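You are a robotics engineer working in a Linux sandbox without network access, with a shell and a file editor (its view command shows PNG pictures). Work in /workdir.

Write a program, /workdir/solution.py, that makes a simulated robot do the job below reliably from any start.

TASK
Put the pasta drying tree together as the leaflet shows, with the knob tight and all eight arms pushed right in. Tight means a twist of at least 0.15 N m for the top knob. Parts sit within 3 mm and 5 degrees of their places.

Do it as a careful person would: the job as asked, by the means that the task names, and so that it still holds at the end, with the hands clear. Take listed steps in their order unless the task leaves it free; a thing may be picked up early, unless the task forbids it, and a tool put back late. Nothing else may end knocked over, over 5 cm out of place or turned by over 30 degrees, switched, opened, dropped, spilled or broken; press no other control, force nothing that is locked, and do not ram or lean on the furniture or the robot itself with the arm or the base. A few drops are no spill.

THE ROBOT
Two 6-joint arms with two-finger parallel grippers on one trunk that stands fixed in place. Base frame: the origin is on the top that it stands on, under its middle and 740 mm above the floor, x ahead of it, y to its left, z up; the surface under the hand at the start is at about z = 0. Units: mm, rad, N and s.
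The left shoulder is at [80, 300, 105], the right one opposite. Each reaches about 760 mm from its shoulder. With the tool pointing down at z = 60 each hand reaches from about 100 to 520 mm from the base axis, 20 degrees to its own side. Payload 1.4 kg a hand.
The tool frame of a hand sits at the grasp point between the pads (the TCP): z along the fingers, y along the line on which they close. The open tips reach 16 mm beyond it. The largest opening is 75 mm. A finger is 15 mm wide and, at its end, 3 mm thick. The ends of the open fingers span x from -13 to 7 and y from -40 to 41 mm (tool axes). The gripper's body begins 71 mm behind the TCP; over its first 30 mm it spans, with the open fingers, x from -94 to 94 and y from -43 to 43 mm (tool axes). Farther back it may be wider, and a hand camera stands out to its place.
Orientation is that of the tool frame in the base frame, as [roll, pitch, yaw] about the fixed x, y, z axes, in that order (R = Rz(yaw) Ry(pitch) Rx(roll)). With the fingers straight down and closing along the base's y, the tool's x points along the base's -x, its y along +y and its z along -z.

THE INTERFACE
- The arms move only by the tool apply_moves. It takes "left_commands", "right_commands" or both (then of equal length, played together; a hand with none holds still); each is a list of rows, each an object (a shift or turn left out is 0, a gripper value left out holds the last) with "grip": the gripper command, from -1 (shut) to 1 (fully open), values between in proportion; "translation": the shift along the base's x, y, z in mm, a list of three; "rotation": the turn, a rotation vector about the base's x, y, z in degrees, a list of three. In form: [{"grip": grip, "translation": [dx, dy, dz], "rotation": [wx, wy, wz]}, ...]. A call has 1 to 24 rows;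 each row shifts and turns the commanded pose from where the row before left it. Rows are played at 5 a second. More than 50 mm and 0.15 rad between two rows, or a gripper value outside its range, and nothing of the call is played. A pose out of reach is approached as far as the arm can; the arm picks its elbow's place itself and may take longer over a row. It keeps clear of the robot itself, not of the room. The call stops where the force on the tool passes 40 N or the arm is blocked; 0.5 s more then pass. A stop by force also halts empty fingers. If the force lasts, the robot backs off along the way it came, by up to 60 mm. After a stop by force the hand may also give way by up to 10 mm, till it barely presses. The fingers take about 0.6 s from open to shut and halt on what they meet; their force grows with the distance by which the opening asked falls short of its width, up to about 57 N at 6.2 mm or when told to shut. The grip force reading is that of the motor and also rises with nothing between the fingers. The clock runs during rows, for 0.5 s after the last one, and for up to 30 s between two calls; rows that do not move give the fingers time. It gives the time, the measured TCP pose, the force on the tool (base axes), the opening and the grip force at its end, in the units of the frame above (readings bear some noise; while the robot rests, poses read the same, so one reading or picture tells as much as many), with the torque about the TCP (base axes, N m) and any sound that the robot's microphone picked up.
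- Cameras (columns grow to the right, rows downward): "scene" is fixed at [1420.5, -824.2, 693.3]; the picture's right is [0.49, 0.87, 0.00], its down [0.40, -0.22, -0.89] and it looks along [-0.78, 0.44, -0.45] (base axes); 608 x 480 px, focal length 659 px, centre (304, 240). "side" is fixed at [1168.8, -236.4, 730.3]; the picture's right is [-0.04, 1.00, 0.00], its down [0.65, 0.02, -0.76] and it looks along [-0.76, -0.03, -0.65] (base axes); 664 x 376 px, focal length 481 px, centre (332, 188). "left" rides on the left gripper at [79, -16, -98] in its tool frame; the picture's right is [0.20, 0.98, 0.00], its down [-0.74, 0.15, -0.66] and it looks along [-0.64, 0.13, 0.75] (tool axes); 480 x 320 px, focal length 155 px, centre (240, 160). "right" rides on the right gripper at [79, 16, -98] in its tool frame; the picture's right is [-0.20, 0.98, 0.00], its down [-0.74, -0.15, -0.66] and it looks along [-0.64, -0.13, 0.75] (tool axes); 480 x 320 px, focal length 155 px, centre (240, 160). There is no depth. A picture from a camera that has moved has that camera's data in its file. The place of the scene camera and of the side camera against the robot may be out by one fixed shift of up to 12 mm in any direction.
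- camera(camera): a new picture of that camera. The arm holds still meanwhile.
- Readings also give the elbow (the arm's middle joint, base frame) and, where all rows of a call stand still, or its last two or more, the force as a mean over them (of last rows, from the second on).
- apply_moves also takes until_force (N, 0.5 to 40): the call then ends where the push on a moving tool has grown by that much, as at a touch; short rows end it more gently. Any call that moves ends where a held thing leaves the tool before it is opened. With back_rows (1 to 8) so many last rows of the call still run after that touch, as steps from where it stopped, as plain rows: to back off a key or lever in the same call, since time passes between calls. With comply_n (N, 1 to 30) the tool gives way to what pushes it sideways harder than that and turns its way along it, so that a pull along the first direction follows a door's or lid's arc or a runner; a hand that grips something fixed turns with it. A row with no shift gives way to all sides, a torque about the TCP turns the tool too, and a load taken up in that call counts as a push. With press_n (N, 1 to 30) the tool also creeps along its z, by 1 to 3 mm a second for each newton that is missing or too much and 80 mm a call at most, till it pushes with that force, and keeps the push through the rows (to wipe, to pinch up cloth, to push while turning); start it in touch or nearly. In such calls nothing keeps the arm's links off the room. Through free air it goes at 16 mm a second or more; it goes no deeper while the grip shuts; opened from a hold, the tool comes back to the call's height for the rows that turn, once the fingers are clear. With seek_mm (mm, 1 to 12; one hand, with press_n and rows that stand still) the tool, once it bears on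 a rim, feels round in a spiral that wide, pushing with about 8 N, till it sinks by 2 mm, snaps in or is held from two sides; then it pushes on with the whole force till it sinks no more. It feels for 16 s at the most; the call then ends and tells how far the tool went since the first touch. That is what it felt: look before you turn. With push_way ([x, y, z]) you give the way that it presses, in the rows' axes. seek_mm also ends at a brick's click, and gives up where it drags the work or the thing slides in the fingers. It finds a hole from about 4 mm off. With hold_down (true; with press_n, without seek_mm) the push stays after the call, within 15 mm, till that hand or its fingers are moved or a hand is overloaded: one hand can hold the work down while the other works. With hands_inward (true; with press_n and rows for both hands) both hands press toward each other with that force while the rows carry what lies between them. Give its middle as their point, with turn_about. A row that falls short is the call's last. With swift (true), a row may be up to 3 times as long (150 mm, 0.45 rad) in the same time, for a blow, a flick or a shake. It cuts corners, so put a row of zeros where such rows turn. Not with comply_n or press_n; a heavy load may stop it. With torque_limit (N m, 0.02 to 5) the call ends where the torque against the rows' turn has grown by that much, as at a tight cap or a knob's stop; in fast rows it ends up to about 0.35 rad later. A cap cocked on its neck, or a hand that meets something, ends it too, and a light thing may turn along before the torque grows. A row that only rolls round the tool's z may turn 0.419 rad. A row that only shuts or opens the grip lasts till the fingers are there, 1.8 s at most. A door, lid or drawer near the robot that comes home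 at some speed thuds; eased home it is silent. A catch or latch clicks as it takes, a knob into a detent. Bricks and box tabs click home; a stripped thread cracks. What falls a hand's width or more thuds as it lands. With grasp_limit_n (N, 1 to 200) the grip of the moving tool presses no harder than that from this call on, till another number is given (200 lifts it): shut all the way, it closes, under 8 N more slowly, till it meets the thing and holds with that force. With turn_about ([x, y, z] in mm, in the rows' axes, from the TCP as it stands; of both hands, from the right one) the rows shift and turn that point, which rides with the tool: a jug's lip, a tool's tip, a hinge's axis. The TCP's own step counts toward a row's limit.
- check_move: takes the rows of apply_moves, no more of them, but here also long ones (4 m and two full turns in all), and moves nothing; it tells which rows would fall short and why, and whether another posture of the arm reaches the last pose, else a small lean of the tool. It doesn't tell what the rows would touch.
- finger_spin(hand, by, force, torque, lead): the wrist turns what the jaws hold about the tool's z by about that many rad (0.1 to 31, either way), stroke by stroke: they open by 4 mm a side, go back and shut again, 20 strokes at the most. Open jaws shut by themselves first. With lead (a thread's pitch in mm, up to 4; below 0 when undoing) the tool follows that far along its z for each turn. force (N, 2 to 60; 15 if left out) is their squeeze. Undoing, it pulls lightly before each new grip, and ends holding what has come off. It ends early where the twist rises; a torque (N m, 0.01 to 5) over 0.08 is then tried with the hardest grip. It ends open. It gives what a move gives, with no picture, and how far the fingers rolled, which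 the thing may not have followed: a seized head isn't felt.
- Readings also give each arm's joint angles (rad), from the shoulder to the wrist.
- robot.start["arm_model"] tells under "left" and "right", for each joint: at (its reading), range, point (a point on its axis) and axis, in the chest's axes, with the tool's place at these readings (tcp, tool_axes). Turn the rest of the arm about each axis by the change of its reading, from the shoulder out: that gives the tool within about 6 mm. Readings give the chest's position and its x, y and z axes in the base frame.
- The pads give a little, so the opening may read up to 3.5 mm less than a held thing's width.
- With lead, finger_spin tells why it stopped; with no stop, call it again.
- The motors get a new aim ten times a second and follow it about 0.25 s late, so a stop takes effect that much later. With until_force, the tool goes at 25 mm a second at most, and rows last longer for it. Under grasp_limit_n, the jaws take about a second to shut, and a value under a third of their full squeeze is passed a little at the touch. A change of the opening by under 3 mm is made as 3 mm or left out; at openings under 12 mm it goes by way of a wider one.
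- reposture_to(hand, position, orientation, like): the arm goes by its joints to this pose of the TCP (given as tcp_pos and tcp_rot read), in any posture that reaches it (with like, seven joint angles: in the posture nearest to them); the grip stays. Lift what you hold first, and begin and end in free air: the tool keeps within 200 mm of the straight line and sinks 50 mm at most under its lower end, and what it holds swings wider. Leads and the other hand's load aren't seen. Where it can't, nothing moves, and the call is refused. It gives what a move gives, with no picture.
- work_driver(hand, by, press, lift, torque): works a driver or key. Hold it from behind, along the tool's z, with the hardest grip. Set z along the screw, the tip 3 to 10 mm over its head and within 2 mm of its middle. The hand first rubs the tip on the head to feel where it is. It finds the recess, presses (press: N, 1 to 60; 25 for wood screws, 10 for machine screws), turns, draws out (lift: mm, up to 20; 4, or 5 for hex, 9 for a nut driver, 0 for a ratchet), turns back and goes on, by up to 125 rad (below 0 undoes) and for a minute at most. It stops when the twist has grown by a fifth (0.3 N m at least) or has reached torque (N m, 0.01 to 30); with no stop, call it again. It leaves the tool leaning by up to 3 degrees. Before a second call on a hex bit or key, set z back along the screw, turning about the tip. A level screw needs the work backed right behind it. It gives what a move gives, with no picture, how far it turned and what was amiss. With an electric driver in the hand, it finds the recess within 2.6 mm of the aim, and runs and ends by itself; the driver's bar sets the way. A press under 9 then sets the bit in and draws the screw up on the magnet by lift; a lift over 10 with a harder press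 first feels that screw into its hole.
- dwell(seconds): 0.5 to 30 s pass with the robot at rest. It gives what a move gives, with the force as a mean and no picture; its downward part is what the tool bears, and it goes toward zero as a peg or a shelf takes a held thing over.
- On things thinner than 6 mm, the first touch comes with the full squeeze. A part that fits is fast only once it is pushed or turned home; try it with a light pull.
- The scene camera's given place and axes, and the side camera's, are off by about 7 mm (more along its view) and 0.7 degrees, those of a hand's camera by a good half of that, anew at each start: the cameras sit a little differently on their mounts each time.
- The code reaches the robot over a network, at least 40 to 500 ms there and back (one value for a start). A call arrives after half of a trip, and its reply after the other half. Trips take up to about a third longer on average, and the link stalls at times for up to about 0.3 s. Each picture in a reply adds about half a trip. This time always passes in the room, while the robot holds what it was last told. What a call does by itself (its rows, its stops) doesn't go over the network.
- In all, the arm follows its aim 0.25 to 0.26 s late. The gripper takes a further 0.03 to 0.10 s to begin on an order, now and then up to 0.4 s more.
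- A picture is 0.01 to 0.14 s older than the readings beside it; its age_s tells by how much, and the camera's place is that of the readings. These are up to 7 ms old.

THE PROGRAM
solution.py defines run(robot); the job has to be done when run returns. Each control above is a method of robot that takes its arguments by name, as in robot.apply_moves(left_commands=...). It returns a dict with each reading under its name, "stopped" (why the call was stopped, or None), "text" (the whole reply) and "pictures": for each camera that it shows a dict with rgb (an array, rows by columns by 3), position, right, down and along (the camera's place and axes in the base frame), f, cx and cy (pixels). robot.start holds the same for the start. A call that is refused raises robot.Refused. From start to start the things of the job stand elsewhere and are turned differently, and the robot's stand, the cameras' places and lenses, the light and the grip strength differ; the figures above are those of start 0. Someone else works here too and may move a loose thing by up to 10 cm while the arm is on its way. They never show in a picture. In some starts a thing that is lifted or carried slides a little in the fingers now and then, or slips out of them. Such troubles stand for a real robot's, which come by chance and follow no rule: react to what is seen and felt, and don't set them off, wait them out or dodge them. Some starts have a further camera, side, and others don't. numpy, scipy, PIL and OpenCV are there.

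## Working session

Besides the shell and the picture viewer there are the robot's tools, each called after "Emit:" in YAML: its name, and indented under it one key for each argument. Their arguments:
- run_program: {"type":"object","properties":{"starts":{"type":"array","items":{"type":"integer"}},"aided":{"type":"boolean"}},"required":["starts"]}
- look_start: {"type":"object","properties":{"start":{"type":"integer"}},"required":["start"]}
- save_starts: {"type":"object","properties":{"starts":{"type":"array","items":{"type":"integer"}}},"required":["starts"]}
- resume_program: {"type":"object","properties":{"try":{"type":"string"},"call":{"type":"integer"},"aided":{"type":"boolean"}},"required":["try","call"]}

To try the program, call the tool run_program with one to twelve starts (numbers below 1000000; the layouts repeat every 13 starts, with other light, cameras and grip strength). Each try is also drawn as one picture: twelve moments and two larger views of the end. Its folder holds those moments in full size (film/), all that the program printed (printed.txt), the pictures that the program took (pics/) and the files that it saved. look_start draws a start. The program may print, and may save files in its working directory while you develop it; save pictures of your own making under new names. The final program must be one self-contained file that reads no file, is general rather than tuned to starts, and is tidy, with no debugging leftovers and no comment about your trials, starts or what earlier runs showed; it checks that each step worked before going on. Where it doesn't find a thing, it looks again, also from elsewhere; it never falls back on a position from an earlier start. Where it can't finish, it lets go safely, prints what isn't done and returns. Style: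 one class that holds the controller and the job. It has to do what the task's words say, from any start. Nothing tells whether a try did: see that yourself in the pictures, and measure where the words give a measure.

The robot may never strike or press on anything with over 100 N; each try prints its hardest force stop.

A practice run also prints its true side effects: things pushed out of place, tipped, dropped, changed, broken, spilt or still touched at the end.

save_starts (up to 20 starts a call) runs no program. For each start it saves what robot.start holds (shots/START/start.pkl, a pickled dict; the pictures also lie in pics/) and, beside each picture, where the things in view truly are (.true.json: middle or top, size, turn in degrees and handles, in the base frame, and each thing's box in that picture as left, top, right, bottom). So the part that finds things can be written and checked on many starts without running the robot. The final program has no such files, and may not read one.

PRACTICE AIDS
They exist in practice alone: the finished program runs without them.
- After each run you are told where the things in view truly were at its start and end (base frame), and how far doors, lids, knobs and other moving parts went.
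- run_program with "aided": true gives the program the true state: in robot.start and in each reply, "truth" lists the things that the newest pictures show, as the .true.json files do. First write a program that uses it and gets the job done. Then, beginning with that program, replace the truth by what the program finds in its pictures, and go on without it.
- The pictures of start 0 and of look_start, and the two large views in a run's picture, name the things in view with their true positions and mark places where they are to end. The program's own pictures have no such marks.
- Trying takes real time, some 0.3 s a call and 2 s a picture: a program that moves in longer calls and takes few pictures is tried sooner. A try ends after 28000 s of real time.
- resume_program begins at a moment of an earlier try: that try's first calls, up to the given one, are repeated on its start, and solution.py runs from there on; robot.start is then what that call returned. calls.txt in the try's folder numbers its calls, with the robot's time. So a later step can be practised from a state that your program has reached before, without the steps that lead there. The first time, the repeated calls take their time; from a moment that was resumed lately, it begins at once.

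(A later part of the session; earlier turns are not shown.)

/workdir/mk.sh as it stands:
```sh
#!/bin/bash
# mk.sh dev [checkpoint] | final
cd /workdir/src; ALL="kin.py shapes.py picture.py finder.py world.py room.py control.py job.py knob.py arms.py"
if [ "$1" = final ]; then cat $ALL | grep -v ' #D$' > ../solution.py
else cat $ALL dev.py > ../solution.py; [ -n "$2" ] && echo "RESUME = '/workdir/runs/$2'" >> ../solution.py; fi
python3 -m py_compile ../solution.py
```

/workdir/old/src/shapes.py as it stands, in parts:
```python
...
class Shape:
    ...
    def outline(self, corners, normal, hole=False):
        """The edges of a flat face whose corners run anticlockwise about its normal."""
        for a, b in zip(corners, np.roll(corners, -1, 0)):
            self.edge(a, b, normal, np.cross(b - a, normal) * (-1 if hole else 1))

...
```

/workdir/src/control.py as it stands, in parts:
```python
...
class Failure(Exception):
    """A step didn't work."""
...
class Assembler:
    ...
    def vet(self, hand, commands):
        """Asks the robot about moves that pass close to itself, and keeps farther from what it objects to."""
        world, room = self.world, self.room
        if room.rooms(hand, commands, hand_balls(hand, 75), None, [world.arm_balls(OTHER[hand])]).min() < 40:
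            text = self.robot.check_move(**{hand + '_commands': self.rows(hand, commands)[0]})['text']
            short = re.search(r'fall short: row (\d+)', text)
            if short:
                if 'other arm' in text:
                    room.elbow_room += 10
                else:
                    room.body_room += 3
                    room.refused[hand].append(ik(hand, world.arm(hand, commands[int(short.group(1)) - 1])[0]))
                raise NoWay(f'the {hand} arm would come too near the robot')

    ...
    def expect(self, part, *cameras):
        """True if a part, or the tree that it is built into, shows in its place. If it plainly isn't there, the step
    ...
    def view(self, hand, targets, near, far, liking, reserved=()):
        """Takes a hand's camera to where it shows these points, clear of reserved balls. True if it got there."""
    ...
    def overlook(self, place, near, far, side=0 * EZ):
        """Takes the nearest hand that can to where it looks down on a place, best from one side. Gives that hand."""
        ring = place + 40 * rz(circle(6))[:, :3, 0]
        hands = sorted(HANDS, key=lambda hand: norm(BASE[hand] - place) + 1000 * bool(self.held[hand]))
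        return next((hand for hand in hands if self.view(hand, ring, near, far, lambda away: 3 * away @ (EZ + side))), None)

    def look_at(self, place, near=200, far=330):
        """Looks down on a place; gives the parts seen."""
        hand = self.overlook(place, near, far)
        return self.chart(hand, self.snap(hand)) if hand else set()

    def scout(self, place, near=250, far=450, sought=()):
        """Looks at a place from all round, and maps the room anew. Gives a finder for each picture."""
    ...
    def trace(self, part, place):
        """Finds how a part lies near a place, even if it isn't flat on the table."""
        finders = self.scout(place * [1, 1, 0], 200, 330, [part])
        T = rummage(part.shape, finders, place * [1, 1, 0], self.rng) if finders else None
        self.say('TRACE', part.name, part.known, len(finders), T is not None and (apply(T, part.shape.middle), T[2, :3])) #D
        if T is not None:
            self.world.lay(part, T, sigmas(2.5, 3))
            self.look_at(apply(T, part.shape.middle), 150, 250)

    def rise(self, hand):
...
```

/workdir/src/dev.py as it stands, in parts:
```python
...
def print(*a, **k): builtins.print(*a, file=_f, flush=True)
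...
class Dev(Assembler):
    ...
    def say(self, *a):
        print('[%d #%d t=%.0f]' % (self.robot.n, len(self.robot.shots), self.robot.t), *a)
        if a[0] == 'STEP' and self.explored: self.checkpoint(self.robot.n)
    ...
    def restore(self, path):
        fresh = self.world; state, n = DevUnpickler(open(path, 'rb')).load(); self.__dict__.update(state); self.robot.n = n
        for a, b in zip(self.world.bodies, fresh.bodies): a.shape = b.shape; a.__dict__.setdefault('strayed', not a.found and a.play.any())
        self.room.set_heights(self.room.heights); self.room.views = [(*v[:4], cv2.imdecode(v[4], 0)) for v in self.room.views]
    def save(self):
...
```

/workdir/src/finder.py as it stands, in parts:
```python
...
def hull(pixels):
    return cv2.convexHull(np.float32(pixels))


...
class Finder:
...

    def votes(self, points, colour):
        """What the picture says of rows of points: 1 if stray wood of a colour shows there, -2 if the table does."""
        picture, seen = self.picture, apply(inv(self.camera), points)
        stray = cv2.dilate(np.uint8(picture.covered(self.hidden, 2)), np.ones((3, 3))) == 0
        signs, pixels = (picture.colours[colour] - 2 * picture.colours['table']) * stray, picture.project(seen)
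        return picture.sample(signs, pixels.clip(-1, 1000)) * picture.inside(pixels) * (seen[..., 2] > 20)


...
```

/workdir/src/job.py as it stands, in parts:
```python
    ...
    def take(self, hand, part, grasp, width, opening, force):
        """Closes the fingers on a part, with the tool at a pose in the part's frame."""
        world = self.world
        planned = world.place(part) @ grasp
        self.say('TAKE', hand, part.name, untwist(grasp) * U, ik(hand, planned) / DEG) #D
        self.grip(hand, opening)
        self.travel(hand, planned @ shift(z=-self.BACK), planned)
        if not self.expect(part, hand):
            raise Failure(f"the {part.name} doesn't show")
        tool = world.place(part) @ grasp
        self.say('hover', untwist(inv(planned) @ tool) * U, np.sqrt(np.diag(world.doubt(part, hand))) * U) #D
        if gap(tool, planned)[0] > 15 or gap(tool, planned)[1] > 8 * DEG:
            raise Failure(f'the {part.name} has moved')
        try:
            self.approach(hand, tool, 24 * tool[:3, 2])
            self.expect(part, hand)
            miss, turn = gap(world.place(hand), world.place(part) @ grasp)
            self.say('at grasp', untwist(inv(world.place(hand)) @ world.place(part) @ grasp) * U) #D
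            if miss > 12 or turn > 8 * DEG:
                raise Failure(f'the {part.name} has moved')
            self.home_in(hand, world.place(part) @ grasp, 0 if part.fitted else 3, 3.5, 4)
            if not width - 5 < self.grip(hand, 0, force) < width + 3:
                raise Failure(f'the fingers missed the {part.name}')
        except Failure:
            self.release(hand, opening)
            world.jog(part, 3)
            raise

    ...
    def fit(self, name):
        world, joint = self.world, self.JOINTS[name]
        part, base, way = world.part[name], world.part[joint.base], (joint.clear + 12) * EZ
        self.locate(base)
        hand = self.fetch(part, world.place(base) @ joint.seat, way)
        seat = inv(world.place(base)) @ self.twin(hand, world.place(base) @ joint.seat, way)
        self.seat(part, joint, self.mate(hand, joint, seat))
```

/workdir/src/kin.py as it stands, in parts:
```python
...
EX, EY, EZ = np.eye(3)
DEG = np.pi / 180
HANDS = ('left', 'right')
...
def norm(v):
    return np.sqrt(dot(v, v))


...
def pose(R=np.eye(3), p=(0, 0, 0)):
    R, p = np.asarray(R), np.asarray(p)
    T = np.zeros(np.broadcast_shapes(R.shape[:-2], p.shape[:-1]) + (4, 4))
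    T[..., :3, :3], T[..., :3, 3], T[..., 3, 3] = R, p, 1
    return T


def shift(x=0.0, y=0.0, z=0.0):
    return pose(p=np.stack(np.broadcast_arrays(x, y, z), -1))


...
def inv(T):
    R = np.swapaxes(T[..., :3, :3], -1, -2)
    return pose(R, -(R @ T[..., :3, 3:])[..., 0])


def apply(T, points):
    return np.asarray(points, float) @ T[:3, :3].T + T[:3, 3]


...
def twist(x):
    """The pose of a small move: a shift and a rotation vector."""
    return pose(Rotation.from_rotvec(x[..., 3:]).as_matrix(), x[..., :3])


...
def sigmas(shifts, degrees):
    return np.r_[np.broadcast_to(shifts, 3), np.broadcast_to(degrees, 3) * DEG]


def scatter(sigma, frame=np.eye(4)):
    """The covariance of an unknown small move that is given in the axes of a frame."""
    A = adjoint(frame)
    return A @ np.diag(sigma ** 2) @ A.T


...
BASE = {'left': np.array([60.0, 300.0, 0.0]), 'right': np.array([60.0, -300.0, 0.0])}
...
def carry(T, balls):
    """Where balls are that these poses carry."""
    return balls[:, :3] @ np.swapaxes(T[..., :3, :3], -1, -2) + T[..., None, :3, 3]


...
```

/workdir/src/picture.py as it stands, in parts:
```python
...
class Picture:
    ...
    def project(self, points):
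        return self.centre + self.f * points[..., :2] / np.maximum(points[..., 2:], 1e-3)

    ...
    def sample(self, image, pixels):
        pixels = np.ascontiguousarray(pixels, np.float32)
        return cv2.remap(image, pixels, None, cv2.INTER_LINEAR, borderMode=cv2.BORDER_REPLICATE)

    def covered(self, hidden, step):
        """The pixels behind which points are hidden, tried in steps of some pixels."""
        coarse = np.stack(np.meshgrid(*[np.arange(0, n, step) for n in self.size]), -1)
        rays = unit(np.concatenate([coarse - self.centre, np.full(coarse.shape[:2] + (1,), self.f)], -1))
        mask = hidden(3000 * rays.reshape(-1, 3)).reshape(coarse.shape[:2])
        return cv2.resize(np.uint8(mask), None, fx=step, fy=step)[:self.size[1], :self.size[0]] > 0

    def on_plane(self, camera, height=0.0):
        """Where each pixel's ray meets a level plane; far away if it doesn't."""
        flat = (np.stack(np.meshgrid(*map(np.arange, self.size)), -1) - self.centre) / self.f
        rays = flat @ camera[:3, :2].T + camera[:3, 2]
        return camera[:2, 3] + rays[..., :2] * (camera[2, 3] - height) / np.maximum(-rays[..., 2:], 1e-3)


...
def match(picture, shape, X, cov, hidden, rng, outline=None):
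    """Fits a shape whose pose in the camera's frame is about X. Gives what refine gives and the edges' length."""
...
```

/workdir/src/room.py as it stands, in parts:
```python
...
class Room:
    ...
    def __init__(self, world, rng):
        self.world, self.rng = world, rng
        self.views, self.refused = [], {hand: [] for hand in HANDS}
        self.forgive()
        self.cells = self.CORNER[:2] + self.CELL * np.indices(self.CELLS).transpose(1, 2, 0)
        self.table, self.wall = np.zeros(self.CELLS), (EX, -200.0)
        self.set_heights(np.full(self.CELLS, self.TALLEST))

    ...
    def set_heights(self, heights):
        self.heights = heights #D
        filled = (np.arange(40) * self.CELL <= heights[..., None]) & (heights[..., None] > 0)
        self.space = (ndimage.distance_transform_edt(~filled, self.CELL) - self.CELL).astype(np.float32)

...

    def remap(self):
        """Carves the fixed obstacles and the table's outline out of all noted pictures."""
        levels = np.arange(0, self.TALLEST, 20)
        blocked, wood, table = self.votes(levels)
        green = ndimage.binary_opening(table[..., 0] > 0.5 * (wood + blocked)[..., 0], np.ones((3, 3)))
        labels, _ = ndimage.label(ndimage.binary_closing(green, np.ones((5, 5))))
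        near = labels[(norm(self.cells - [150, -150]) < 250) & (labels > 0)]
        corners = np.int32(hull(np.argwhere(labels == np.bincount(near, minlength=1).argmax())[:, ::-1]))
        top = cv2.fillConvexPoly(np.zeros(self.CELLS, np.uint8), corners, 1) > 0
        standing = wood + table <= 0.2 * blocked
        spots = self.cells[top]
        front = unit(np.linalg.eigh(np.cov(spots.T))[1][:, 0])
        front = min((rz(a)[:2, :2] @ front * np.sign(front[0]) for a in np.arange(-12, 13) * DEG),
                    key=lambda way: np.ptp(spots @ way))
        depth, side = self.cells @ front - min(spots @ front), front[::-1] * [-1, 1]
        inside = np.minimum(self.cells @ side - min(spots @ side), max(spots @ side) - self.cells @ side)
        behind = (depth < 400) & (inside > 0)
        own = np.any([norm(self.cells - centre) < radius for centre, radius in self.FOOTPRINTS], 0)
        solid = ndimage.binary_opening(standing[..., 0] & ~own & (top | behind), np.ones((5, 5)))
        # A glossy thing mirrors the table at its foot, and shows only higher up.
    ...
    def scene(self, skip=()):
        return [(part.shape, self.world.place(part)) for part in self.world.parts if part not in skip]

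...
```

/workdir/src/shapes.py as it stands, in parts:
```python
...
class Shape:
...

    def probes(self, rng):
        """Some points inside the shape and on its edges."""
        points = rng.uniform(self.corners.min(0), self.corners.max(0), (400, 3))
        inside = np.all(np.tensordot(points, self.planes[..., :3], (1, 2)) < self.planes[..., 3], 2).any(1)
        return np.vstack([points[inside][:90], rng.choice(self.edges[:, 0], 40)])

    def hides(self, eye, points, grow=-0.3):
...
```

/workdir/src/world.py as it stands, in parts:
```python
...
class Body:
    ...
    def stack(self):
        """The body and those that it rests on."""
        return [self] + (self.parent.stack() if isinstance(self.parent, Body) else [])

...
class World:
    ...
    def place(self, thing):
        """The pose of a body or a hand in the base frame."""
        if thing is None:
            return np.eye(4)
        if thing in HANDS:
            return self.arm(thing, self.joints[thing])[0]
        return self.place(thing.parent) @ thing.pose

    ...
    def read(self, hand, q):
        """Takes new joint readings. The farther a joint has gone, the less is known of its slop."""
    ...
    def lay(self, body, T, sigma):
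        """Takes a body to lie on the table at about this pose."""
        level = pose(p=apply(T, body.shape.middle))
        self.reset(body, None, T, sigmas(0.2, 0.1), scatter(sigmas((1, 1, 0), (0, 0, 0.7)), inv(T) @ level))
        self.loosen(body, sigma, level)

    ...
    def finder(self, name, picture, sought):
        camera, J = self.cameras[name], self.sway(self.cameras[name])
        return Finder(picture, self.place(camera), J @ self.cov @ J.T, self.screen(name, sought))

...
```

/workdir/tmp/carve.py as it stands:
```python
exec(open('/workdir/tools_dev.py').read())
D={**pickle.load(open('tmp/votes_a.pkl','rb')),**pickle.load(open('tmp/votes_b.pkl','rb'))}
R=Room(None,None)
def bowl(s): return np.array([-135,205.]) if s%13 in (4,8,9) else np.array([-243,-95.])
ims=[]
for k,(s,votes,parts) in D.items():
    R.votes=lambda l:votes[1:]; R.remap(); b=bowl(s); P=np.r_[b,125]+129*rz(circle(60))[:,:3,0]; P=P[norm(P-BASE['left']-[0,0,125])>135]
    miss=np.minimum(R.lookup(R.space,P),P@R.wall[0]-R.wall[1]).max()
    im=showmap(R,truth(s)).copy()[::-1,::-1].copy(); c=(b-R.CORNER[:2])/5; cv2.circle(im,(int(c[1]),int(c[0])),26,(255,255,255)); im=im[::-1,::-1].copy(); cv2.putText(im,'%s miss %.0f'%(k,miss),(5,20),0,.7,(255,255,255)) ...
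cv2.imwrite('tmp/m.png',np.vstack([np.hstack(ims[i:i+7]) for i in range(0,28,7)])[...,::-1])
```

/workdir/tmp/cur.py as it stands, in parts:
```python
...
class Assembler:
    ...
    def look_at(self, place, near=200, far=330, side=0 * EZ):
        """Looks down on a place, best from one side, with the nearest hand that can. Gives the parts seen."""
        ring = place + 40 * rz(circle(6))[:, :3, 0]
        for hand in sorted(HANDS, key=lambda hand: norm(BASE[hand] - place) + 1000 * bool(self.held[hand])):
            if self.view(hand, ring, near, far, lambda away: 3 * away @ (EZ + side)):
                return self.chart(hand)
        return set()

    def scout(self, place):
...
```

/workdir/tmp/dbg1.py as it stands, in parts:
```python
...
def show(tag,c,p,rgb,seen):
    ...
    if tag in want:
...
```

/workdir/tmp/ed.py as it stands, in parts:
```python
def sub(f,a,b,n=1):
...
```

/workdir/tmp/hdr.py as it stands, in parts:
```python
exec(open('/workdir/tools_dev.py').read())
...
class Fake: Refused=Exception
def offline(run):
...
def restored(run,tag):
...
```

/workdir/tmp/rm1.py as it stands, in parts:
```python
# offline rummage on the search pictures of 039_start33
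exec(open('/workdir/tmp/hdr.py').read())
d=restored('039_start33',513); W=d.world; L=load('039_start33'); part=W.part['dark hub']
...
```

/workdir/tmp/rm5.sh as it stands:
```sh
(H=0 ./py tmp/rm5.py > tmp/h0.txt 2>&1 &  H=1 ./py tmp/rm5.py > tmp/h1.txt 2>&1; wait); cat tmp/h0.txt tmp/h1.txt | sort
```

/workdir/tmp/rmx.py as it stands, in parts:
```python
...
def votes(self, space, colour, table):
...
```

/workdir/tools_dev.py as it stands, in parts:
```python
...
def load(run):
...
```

View /workdir/tmp/m.png

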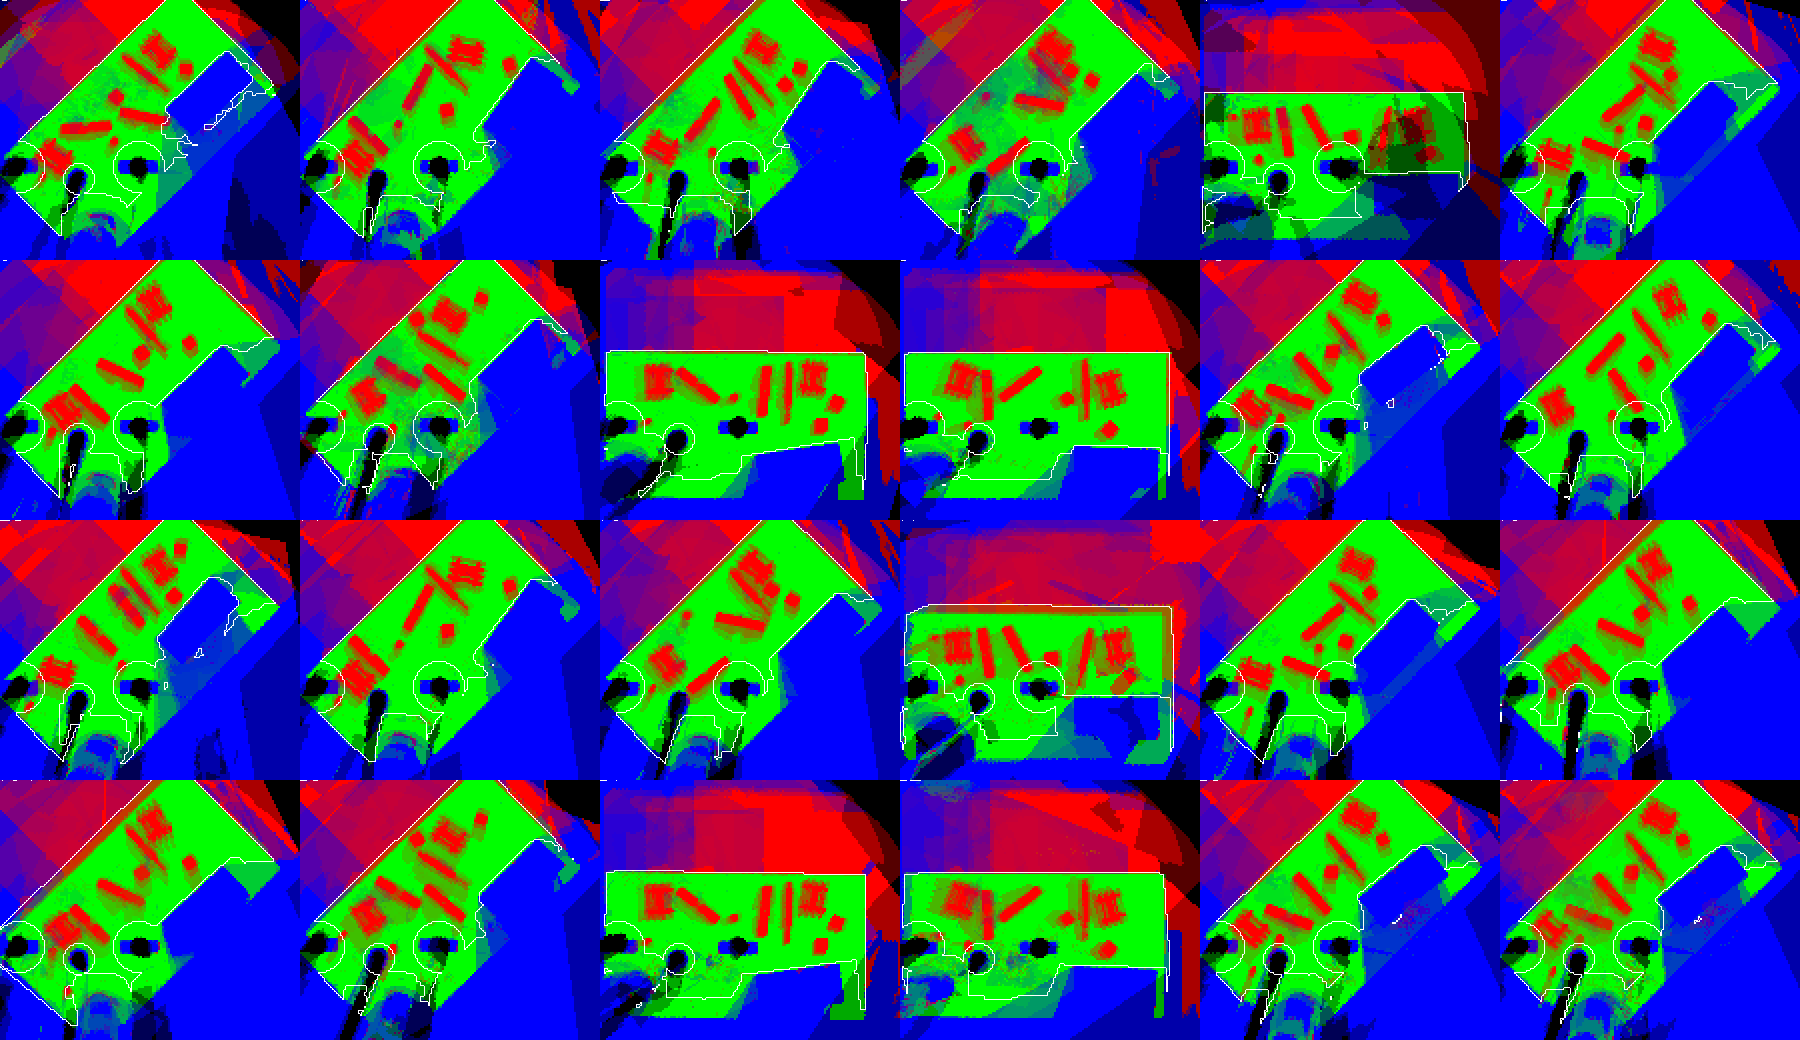

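```bash
cd /workdir && ./mk.sh dev && cat > tmp/tb2.py <<'EOF'
exec(open('/workdir/tmp/hdr.py').read())
ims=[]; V={}
for run,ck in (('040_start1',53),('040_start1',180),('040_start1',449),('040_start8',50),('040_start8',425),('040_start0',483),('040_start5',419),('040_start9',212)):
    d=restored(run,ck); R=d.room; votes=R.votes(np.arange(0,R.TALLEST,20)); V[run[4:]+'_%d'%ck]=(int(run[9:]),np.concatenate([votes[:1],votes]),None); R.remap()
    b,w,t=votes[:,:,:,0].astype(float); n=np.maximum(b+w+t,1)
    im=np.uint8(np.stack([b/n,t/n,w/n],-1)*np.minimum(n/3,1)[...,None]*255); im=cv2.resize(im,None,fx=2,fy=2,interpolation=0)
    top=cv2.resize(np.uint8(R.table>=0),None,fx=2,fy=2,interpolation=0); cv2.drawContours(im,cv2.findContours(top,cv2.RETR_EXTERNAL,cv2.CHAIN_APPROX_NONE)[0],-1,(255,255,255),1)
    im=im[::-1,::-1].copy(); cv2.putText(im,'%s %d: %d'%(run[9:],ck,len(R.views)),(5,20),0,.7,(255,255,255)); ims.append(im)
pickle.dump(V,open('tmp/votes_c.pkl','wb'))
cv2.imwrite('tmp/m.png',np.vstack([np.hstack(ims[i:i+4]) for i in range(0,8,4)]))
EOF
./py tmp/tb2.py; ./mk.sh final
```

```text
(no output)
```

View /workdir/tmp/m.png

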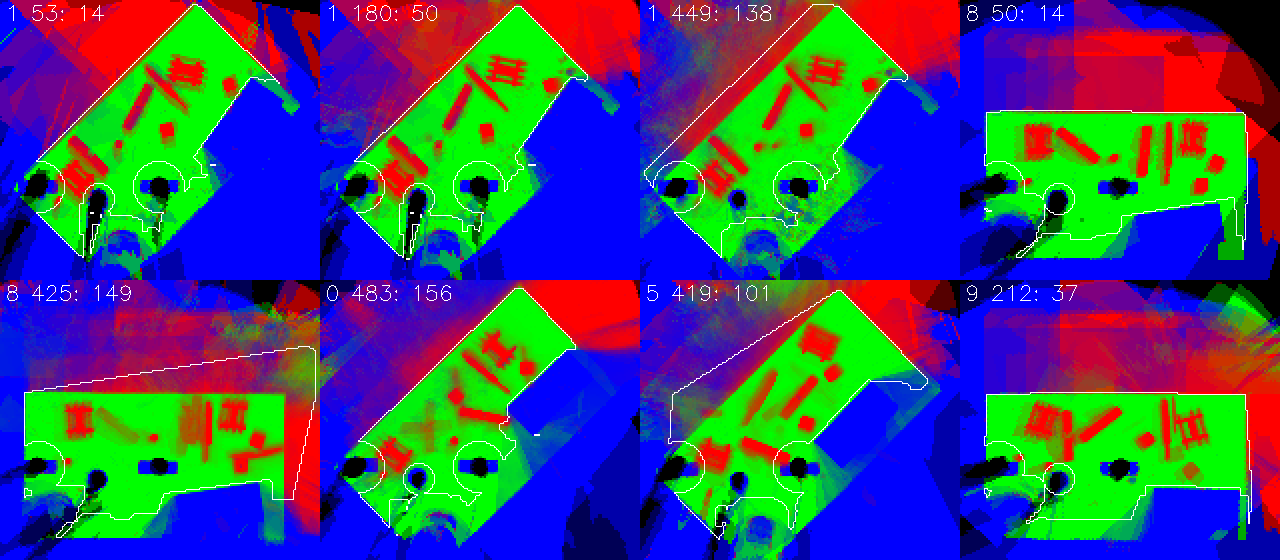

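```bash
cd /workdir && cat > tmp/e1.py <<'EOF'
exec(open('/workdir/tmp/ed.py').read())
sub('room','''        self.table, self.wall = np.zeros(self.CELLS), (EX, -200.0)
''','''        self.top, self.table, self.wall = None, np.zeros(self.CELLS), (EX, -200.0)
''')
sub('room','''    def remap(self):
        """Carves the fixed obstacles and the table's outline out of all noted pictures."""
        levels = np.arange(0, self.TALLEST, 20)
        blocked, wood, table = self.votes(levels)
        green = ndimage.binary_opening(table[..., 0] > 0.5 * (wood + blocked)[..., 0], np.ones((3, 3)))
        labels, _ = ndimage.label(ndimage.binary_closing(green, np.ones((5, 5))))
        near = labels[(norm(self.cells - [150, -150]) < 250) & (labels > 0)]
        corners = np.int32(hull(np.argwhere(labels == np.bincount(near, minlength=1).argmax())[:, ::-1]))
        top = cv2.fillConvexPoly(np.zeros(self.CELLS, np.uint8), corners, 1) > 0
        standing = wood + table <= 0.2 * blocked
        spots = self.cells[top]
''','''    def outline(self, green):
        """The cells of the table's top, given those that show its colour."""
        labels, _ = ndimage.label(ndimage.binary_closing(green, np.ones((5, 5))))
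        near = labels[(norm(self.cells - [150, -150]) < 250) & (labels > 0)]
        corners = np.int32(hull(np.argwhere(labels == np.bincount(near, minlength=1).argmax())[:, ::-1]))
        return cv2.fillConvexPoly(np.zeros(self.CELLS, np.uint8), corners, 1) > 0

    def remap(self):
        """Carves the fixed obstacles out of all noted pictures. The table's outline is taken from the first ones,
        which look down from high enough to tell it from the walls."""
        levels = np.arange(0, self.TALLEST, 20)
        blocked, wood, table = self.votes(levels)
        green = ndimage.binary_opening(table[..., 0] > 0.5 * (wood + blocked)[..., 0], np.ones((3, 3)))
        self.top = top = self.outline(green) if self.top is None else self.top
        standing = wood + table <= 0.2 * blocked
        spots = self.cells[top]
''')
sub('shapes','''    def probes(self, rng):
        """Some points inside the shape and on its edges."""
        points = rng.uniform(self.corners.min(0), self.corners.max(0), (400, 3))
        inside = np.all(np.tensordot(points, self.planes[..., :3], (1, 2)) < self.planes[..., 3], 2).any(1)
        return np.vstack([points[inside][:90], rng.choice(self.edges[:, 0], 40)])
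''','''    def contains(self, points, grow=0.0):
        return np.all(np.tensordot(points, self.planes[..., :3], (1, 2)) < self.planes[..., 3] + grow, 2).any(1)

    def probes(self, rng):
        """Some points inside the shape, and some on its edges, measured from its middle."""
        points = rng.uniform(self.corners.min(0), self.corners.max(0), (400, 3))
        return points[self.contains(points)][:90] - self.middle, rng.choice(self.edges[:, 0], 80) - self.middle
''')
s=open('/workdir/src/finder.py').read(); i=s.index('    def votes(self, points, colour):')
open('/workdir/src/finder.py','w').write(s[:i]+'''    def signs(self, colour, on_table):
        """For each pixel: how much it speaks for a stray part of a colour, and how well it lies on the edge of one."""
        picture, colours = self.picture, self.picture.colours
        stray = cv2.dilate(np.uint8(picture.covered(self.hidden, 2)), np.ones((3, 3))) == 0
        over = on_table(picture.on_plane(self.camera)) > 10
        wood = colours[colour] * over * (0.35 + 0.65 * stray)
        edge = picture.edges.max(0) * cv2.dilate(colours[colour] * over, np.ones((3, 3)))
        return np.float32(np.dstack([wood - 2 * colours['table'] * stray, cv2.GaussianBlur(edge, (0, 0), 1)]))

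    def read(self, signs, points):
        """The signs at which rows of points show."""
        seen = apply(inv(self.camera), points)
        pixels = self.picture.project(seen)
        shown = self.picture.inside(pixels) & (seen[..., 2] > 20)
        return self.picture.sample(signs, pixels.clip(-1, 1000)) * shown[..., None]


class Litter:
    """What several pictures show of a stray part near a place, where it may lean on others in any attitude."""

    CELL, CELLS = 3.0, (160, 160, 38)

    def __init__(self, shape, finders, place, on_table, scene, rng):
        self.shape, self.finders, self.rng = shape, finders, rng
        self.corner = place * [1, 1, 0] - [240, 240, 6]
        self.inner, self.rims = shape.probes(rng)
        spreads = np.sqrt(np.mean(self.rims ** 2, 0))
        self.reach = np.r_[np.sqrt(np.maximum(spreads / 12, 1)), 1 / np.sqrt(spreads @ spreads - spreads ** 2)]
        signs = [finder.signs(shape.colour, on_table) for finder in finders]
        self.wood, self.edges = np.zeros((2,) + self.CELLS, np.float32)
        for i in range(self.CELLS[0]):
            slab = self.corner + self.CELL * (np.indices((1,) + self.CELLS[1:])[:, 0].transpose(1, 2, 0) + i * EX)
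            mean = np.mean([finder.read(some, slab) for finder, some in zip(finders, signs)], 0)
            mean[slab[..., 2] < -1] = -2, 0
            for other, T in scene:
                near = norm(slab - apply(T, other.middle)) < other.radius
                near[near] = other.contains(apply(inv(T), slab[near]), -1.5)
                mean[near] = -2, 0
            self.wood[i], self.edges[i] = mean.transpose(2, 0, 1)

    def mean(self, field, points, poses):
        cells = np.moveaxis((carry(poses, points) - self.corner) / self.CELL, -1, 0)
        return ndimage.map_coordinates(field, cells, order=1, mode='nearest').mean(-1)

    def fill(self, poses):
        """How well the part fills the stray wood, with its middle at these poses."""
        return self.mean(self.wood, np.vstack([self.inner, self.rims[:40]]), poses)

    def score(self, poses):
        return self.fill(poses) + LAM * self.mean(self.edges, self.rims, poses)

    def fullest(self, poses, count):
        fills = np.concatenate([self.fill(some) for some in np.array_split(poses, 10)])
        return poses[np.argsort(-fills)[:count]]

    def climb(self, poses, steps):
        """Betters the poses by random steps of these sizes; gives them with the best first."""
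        for step in steps:
            moves = np.vstack([np.zeros(6), step * self.reach * self.rng.standard_normal((50, 6))])
            trials = poses[:, None] @ twist(moves)
            poses = trials[np.arange(len(poses)), self.score(trials).argmax(1)]
        return poses[np.argsort(-self.score(poses))]

    def guesses(self):
        """Likely poses of the part's middle."""
        full = self.corner + self.CELL * np.argwhere(self.wood > 0.4)
        if not len(full):
            return []
        seeds = pose(Rotation.random(20000, self.rng).as_matrix(), self.rng.choice(full, 20000))
        poses = self.climb(self.fullest(seeds, 60), np.geomspace(9, 1.5, 12))
        turned = (poses[:20:4, None] @ pose(Rotation.create_group('O').as_matrix())).reshape(-1, 4, 4)
        return self.climb(np.vstack([poses[:20], self.fullest(turned, 60)]), np.geomspace(6, 0.6, 16))[:36:3]

    def find(self):
        """The pose in which the part fills the stray wood and lies on the pictures' edges; None if there is none."""
        centred, found = shift(*-self.shape.middle), [(0, None)]
        cov = scatter(sigmas(2, np.minimum(1.5 * self.reach[3:] / DEG, 6)), inv(centred))
        for guess in self.guesses():
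            T, fill = guess @ centred, self.fill(guess)
            fits = [fit for finder in self.finders
                    if (fit := match(finder.picture, self.shape, inv(finder.camera) @ T, cov, finder.hidden, self.rng))]
            if len(fits) > 1 and fill > 0.25:
                share = np.average([fit[1] for fit in fits], weights=[fit[4] for fit in fits])
                x = np.linalg.solve(sum(fit[2] for fit in fits) + np.linalg.inv(cov), sum(fit[3] for fit in fits))
                RUMMAGED.append((share, fill, T @ twist(x))) #D
                found += [(share + 0.5 * fill, T @ twist(x))] * int(share > 0.65)
        return max(found, key=lambda scored: scored[0])[1]
RUMMAGED = []; import os; LAM = float(os.environ.get('LAM', 1.5)) #D
''')
EOF
cat tmp/ed.py; python3 tmp/e1.py; cat > tmp/rmx.py <<'EOF'
TB=pickle.load(open('/workdir/tmp/tables.pkl','rb'))
def rummage(shape,F,place,table,rng):
    c['table']=TB[int(tag[0])]
    return Litter(shape,F,place,table,c['scene'],rng).find()
EOF
./mk.sh dev; cat > tmp/tb3.py <<'EOF'
exec(open('/workdir/tmp/hdr.py').read())
pickle.dump({s:restored(f'040_start{s}',ck).room.table for s,ck in ((0,46),(1,53),(5,45),(8,50),(9,46))},open('/workdir/tmp/tables.pkl','wb'))
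EOF
./py tmp/tb3.py; for l in 1.5; do echo LAM $l; LAM=$l N=2 bash tmp/rm5.sh | grep -v -E '8_470|8_567|5_231|1_531' > tmp/o.txt; grep -c ' ok ' tmp/o.txt; grep -v ' ok ' tmp/o.txt | cut -c1-130; done
```

```text
def sub(f,a,b,n=1):
    f='/workdir/src/'+f+'.py'; s=open(f).read(); assert s.count(a)==n,(f,a,s.count(a)); open(f,'w').write(s.replace(a,b))
def add(f,b): open('/workdir/src/'+f+'.py','a').write(b)
LAM 1.5
62
0_190 dowel      d=  6 3.8s NONE  |  0.50/0.49/30 0.49/0.48/36 0.49/0.48/36 0.48/0.48/35 0.47/0.47/33
1_074 knob       d=  3 3.8s NONE  |  0.61/0.80/6 0.61/0.83/6 0.60/0.84/7 0.60/0.85/6 0.59/0.84/6
5_115 collar     d= 10 3.4s NONE  |  
5_115 collar     d= 10 3.6s NONE  |  
8_449 dark hub   d=  7 4.6s NONE  |  0.41/0.59/21 0.39/0.58/20 0.35/0.59/26 0.35/0.54/23 0.35/0.56/20
8_547 dark hub   d=  8 4.3s NONE  |  0.50/0.56/19 0.46/0.52/28 0.44/0.54/25 0.41/0.61/35 0.41/0.54/28
peak MB 338
peak MB 341
```

```bash
cd /workdir && cat > tmp/e2.py <<'EOF'
exec(open('/workdir/tmp/ed.py').read())
sub('room','''        """The cells of the table's top, given those that show its colour."""''','''        """How far each cell lies inside the table's top, given those that show its colour."""''')
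sub('room','''        return cv2.fillConvexPoly(np.zeros(self.CELLS, np.uint8), corners, 1) > 0
''','''        return ndimage.distance_transform_edt(cv2.fillConvexPoly(np.zeros(self.CELLS, np.uint8), corners, 1), self.CELL)
''')
sub('room','''        self.top = top = self.outline(green) if self.top is None else self.top
        standing = wood + table <= 0.2 * blocked
''','''        if self.top is None:
            self.top = self.outline(green)
        top, standing = self.top > 0, wood + table <= 0.2 * blocked
''')
sub('finder','''        over = on_table(picture.on_plane(self.camera)) > 10
''','''        over = inside_table(picture.on_plane(self.camera)) > 20
''')
sub('finder','def signs(self, colour, on_table):','def signs(self, colour, inside_table):')
sub('finder','finders, place, on_table, scene, rng','finders, place, inside_table, scene, rng')
sub('finder','finder.signs(shape.colour, on_table)','finder.signs(shape.colour, inside_table)')
sub('finder','LAM * self.mean','1.5 * self.mean')
s=open('/workdir/src/finder.py').read(); i=s.index('    def find(self):')
open('/workdir/src/finder.py','w').write(s[:i]+'''    def judge(self, guess):
        """Draws a guess onto the edges in all the pictures. Gives its merit, which is 0 if it fails, and its pose."""
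        centred = shift(*-self.shape.middle)
        cov = scatter(sigmas(2 * self.reach[:3], np.minimum(1.5 * self.reach[3:] / DEG, 6)), inv(centred))
        T, fill = guess @ centred, self.fill(guess)
        fits = [fit for finder in self.finders
                if (fit := match(finder.picture, self.shape, inv(finder.camera) @ T, cov, finder.hidden, self.rng))]
        if len(fits) < 2 or fill < 0.25:
            return 0, T
        share = np.average([fit[1] for fit in fits], weights=[fit[4] for fit in fits])
        x = np.linalg.solve(sum(fit[2] for fit in fits) + np.linalg.inv(cov), sum(fit[3] for fit in fits))
        RUMMAGED.append((share, fill, T @ twist(x))) #D
        return (share + 0.5 * fill) * (share > 0.65), T @ twist(x)

    def find(self, rivals=()):
        """The pose in which the part lies; None if there is none that is clearly better than some rival poses."""
        enough = 0.1 + max((self.judge(T @ shift(*self.shape.middle))[0] for T in rivals), default=0)
        merit, T = max(map(self.judge, self.guesses()), key=lambda verdict: verdict[0], default=(0, None))
        return T if merit > enough else None
RUMMAGED = [] #D
''')
sub('control','''        finders = self.scout(place * [1, 1, 0], 200, 330, [part])
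        T = rummage(part.shape, finders, place * [1, 1, 0], self.rng) if finders else None
        self.say('TRACE', part.name, part.known, len(finders), T is not None and (apply(T, part.shape.middle), T[2, :3])) #D
        if T is not None:
            self.world.lay(part, T, sigmas(2.5, 3))
            self.look_at(apply(T, part.shape.middle), 150, 250)
''','''        world, room = self.world, self.room
        if finders := self.scout(place * [1, 1, 0], 200, 330, [part]):
            litter = Litter(part.shape, finders, place, partial(room.lookup, room.top), room.scene([part]), self.rng)
            T = litter.find([world.place(part)] * part.known)
            self.say('TRACE', part.name, part.known, len(finders), T is not None and (apply(T, part.shape.middle), T[2, :3])) #D
            if T is not None:
                world.lay(part, T, sigmas(1.5, 1.5))
''')
sub('control','''        hands = sorted(HANDS, key=lambda hand: norm(BASE[hand] - place) + 1000 * bool(self.held[hand]))
        return next((hand for hand in hands if self.view(hand, ring, near, far, lambda away: 3 * away @ (EZ + side))), None)
''','''        for hand in sorted(HANDS, key=lambda hand: norm(BASE[hand] - place) + 1000 * bool(self.held[hand])):
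            if self.view(hand, ring, near, far, lambda away: 3 * away @ (EZ + side)):
                return hand
        return None
''')
sub('dev',"        self.room.set_heights(self.room.heights);","        self.room.__dict__.setdefault('top', None); self.room.set_heights(self.room.heights);")
EOF
python3 tmp/e2.py; ./mk.sh dev; cat > tmp/tb3.py <<'EOF'
exec(open('/workdir/tmp/hdr.py').read())
def top(s,ck): R=restored(f'040_start{s}',ck).room; R.remap(); return R.top
pickle.dump({s:top(s,ck) for s,ck in ((0,46),(1,53),(5,45),(8,50),(9,46))},open('/workdir/tmp/tables.pkl','wb'))
EOF
./py tmp/tb3.py; N=2 bash tmp/rm5.sh | grep -v -E '8_470|8_567|5_231|1_531' > tmp/o.txt; grep -c ' ok ' tmp/o.txt; grep -v ' ok ' tmp/o.txt | cut -c1-130; grep -E 'dowel' tmp/o.txt | cut -c1-70
```

```text
64
0_212 dowel      d= 62 3.2s NONE  |  0.54/0.62/181 0.54/0.61/176 0.51/0.61/184 0.50/0.61/187 0.50/0.63/182
0_212 dowel      d= 62 3.4s NONE  |  0.54/0.60/184 0.54/0.59/186 0.53/0.60/175 0.53/0.59/187 0.52/0.61/175
1_074 knob       d=  3 3.1s NONE  |  0.61/0.85/6 0.61/0.85/6 0.61/0.85/7 0.60/0.83/5 0.59/0.82/6
8_449 dark hub   d=  7 4.1s NONE  |  0.41/0.61/18 0.40/0.59/20 0.39/0.56/19 0.38/0.58/21 0.37/0.59/27
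peak MB 341
peak MB 342
0_190 dowel      d=  6 3.6s ok  err [ 6. -3.  1.] tilt 90/90  |  0.92/
0_190 dowel      d=  6 3.6s ok  err [ 6. -3.  1.] tilt 90/90  |  0.93/
0_201 dowel      d= 53 3.2s ok  err [ 6. -3.  0.] tilt 90/90  |  0.94/
0_201 dowel      d= 53 3.4s ok  err [ 6. -3.  0.] tilt 90/90  |  0.94/
0_212 dowel      d= 62 3.2s NONE  |  0.54/0.62/181 0.54/0.61/176 0.51/
0_212 dowel      d= 62 3.4s NONE  |  0.54/0.60/184 0.54/0.59/186 0.53/
0_261 dowel      d=  6 3.3s ok  err [ 5. -3.  1.] tilt 90/90  |  0.92/
0_261 dowel      d=  6 3.4s ok  err [ 5. -3.  1.] tilt 90/90  |  0.92/
0_273 dowel      d= 53 3.4s ok  err [ 6. -4.  0.] tilt 89/90  |  0.93/
0_273 dowel      d= 53 3.6s ok  err [ 6. -4.  0.] tilt 91/90  |  0.93/
0_283 dowel      d= 62 3.5s ok  err [ 9. -4. -1.] tilt 89/90  |  0.95/
0_283 dowel      d= 62 3.7s ok  err [ 6. -4.  0.] tilt 91/90  |  0.94/
1_202 dowel      d=  5 3.4s ok  err [2. 4. 1.] tilt 86/86  |  0.81/0.5
1_202 dowel      d=  5 3.9s ok  err [-2.  6.  1.] tilt 94/86  |  0.81/
1_254 dowel      d=  5 3.2s ok  err [-0.  5.  1.] tilt 86/86  |  0.80/
1_254 dowel      d=  5 3.3s ok  err [3. 4. 1.] tilt 94/86  |  0.79/0.4
1_313 dowel      d=  5 3.2s ok  err [3. 3. 1.] tilt 94/86  |  0.86/0.5
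1_313 dowel      d=  5 3.4s ok  err [3. 3. 1.] tilt 94/86  |  0.86/0.5
5_442 dowel      d= 19 3.2s ok  err [-8. -2.  2.] tilt 72/107  |  0.85
5_442 dowel      d= 19 3.2s ok  err [-8. -2.  2.] tilt 72/107  |  0.86
9_070 dowel      d= 33 3.5s ok  err [-2. -3.  0.] tilt 89/90  |  0.72/
9_070 dowel      d= 33 3.7s ok  err [-1. -3. -1.] tilt 90/90  |  0.71/
```

```bash
cd /workdir && cat > tmp/e3.py <<'EOF'
exec(open('/workdir/tmp/ed.py').read())
sub('job','''        if not self.expect(part, hand):
            raise Failure(f"the {part.name} doesn't show")
''','''        if not self.expect(part, hand):
            part.strayed = not part.fitted
            raise Failure(f"the {part.name} doesn't show")
''')
EOF
python3 tmp/e3.py; for s in 27 28 29 30 31 32 34 35 36 37; do echo -n "$s: "; grep twist runs/039_start$s/log.txt | tail -5 | awk '{printf "%s ", $5}'; grep -c stroke runs/039_start$s/log.txt; done; cat tmp/c2.py | head -30; cat sm; cat tmp/lint.py
```

```text
27: -0.04 -0.01 -0.05 0.20 0.34 20
28: 0.01 -0.02 0.00 0.24 0.28 24
29: 0.23 0.25 0.20 0.23 0.41 24
30: -0.04 0.00 0.01 0.04 0.31 24
31: -0.01 -0.02 -0.01 0.01 0.30 21
32: 0.00 -0.02 -0.05 0.05 0.28 25
34: -0.04 -0.05 -0.06 0.01 0.27 23
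35: -0.07 -0.05 -0.09 0.05 0.31 23
36: -0.02 -0.02 0.02 0.21 0.55 26
37: -0.02 -0.04 -0.01 0.02 0.31 26
__name__='x'; exec(open('/workdir/tmp/carve.py').read())
ims=[]
for k in ('s1','s4','s9','s11','s25','r16','r17','r22','r24','r26','r19+4','r25+40'): report(k,ims,low=4)
cv2.imwrite('tmp/m.png',np.vstack([np.hstack(ims[i:i+4]) for i in (0,4,8)])[...,::-1])
# nearest approach of the arms to the true bowl in run 038
for s in (14,16,17,18,19,20,21,22,23,24,25,26):
    L=pickle.load(open(f'runs/038_start{s}/log.pkl','rb')); best=(999,)
    for h in HANDS:
        rows=[(n,r) for n,name,r in L['log'] if name=='apply_moves']; q=np.array([ik(h,read_pose(r,h)) for n,r in rows])
        c,rad=arm_balls(chain(h,q),hand_balls(h,60)); rr=norm(c[...,:2]-bowl(s)); z=c[...,2]
        dist=np.where(z>125,np.hypot(np.maximum(rr-129,0),z-125),np.hypot(rr,125-z)-129)-rad; i=dist.min(1).argmin()
        best=min(best,(round(dist.min()),h,rows[i][0],dist[i].argmin()))
    print(s,best)
#!/bin/bash
# sm RUNNUMBER [starts] : failures and other notable lines
n=$1; shift
for d in $(if [ $# = 0 ]; then ls -d /workdir/runs/${n}_start* | sort -V; else for s in "$@"; do echo /workdir/runs/${n}_start$s; done; fi); do
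echo "=== $(basename $d) $(grep -o 'END.*' $d/log.txt)"; awk '/STEP/{st=$0; sub(/.*STEP /,"",st)} /FAILURE|  \| |Error|Not done|event.*found/{ if ($0 ~ /event/ && st ~ /look over/) next; print st " :: " $0}' $d/log.txt | sed 's/  */ /g; s/np.float64//g' | cut -c1-${W:-170} | uniq | head -${N:-14}
done
import ast,sys,re,collections
src=open('/workdir/solution.py').read(); t=ast.parse(src)
words=collections.Counter(re.findall(r'[A-Za-z_]\w*',src))
for n in ast.walk(t):
    if isinstance(n,(ast.FunctionDef,ast.ClassDef)) and words[n.name]<2: print('unused def',n.name)
    if isinstance(n,ast.FunctionDef):
        st={x.id for x in ast.walk(n) if isinstance(x,ast.Name) and isinstance(x.ctx,ast.Store)}|{a.arg for a in n.args.args}
        ld={x.id for x in ast.walk(n) if isinstance(x,ast.Name) and isinstance(x.ctx,ast.Load)}
        u=st-ld-{'_','self'}
        if u: print('unused local',n.name,u)
    if isinstance(n,(ast.Import,ast.ImportFrom)):
        for a in n.names:
            if words[a.asname or a.name]<2: print('unused import',a.name)
attrs_s={x.attr for x in ast.walk(t) if isinstance(x,ast.Attribute) and isinstance(x.ctx,ast.Store)}
attrs_l={x.attr for x in ast.walk(t) if isinstance(x,ast.Attribute) and isinstance(x.ctx,ast.Load)}
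print('attrs never read',attrs_s-attrs_l)
print('consts',[w for w,c in words.items() if c==1 and w.isupper() and len(w)>2])
print([l for l in src.split('\n') if re.search(r'say\(|truth|pickle|open\(',l)])
```

```bash
cd /workdir && ./mk.sh final && python3 tmp/lint.py && awk 'length>120' solution.py; ./mk.sh dev && (/usr/bin/time -f '%M kB %e s' ./py tmp/fake.py 4 2>&1 | tail -4 | cut -c1-200 & /usr/bin/time -f '%M kB %e s' ./py tmp/fake.py 25 2>&1 | tail -4 | cut -c1-200; wait)
```

```text
attrs never read set()
consts ['CV_32F', 'INTER_LINEAR', 'BORDER_REPLICATE', 'MORPH_OPEN']
[]
bash: line 254: /usr/bin/time: No such file or directory
bash: line 254: /usr/bin/time: No such file or directory
```

```bash
cd /workdir && cat > tmp/mem.py <<'EOF'
import subprocess,resource,sys,time
t=time.time(); o=subprocess.run(sys.argv[1:],capture_output=True,text=True); print('\n'.join(l[:200] for l in (o.stdout+o.stderr).split('\n')[-5:]), resource.getrusage(resource.RUSAGE_CHILDREN).ru_maxrss//1024,'MB',round(time.time()-t),'s')
EOF
(python3 tmp/mem.py ./py tmp/fake.py 4 & python3 tmp/mem.py ./py tmp/fake.py 6; wait)
```

```text
== 4 cpu 118 robot 1624 site 290 -115 0[] | lower foot:r 4.0 | upper foot:r 4.2 | unwatched upper foot | post:r 4.3 | pale hub:l 15.6/13.9 | pale hub:r 4.5 | collar:r 6.1 | dark hub:r 5.9 | knob:r 3.4
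 224 MB 118 s
== 6 cpu 237 robot 1573 site 305 -100 75[] | lower foot:r 4.1 | upper foot:r 4.3 | post:r 4.3 | pale hub:r 13.8 | collar:r 10.4 | dark hub:r 5.7 | knob:l inf/inf | cl | cl | cl | cl | knob:l 11.4 | fi
 230 MB 237 s
```

```bash
cd /workdir && ./mk.sh dev && cp -r src bak/src_041
```

```text
(no output)
```

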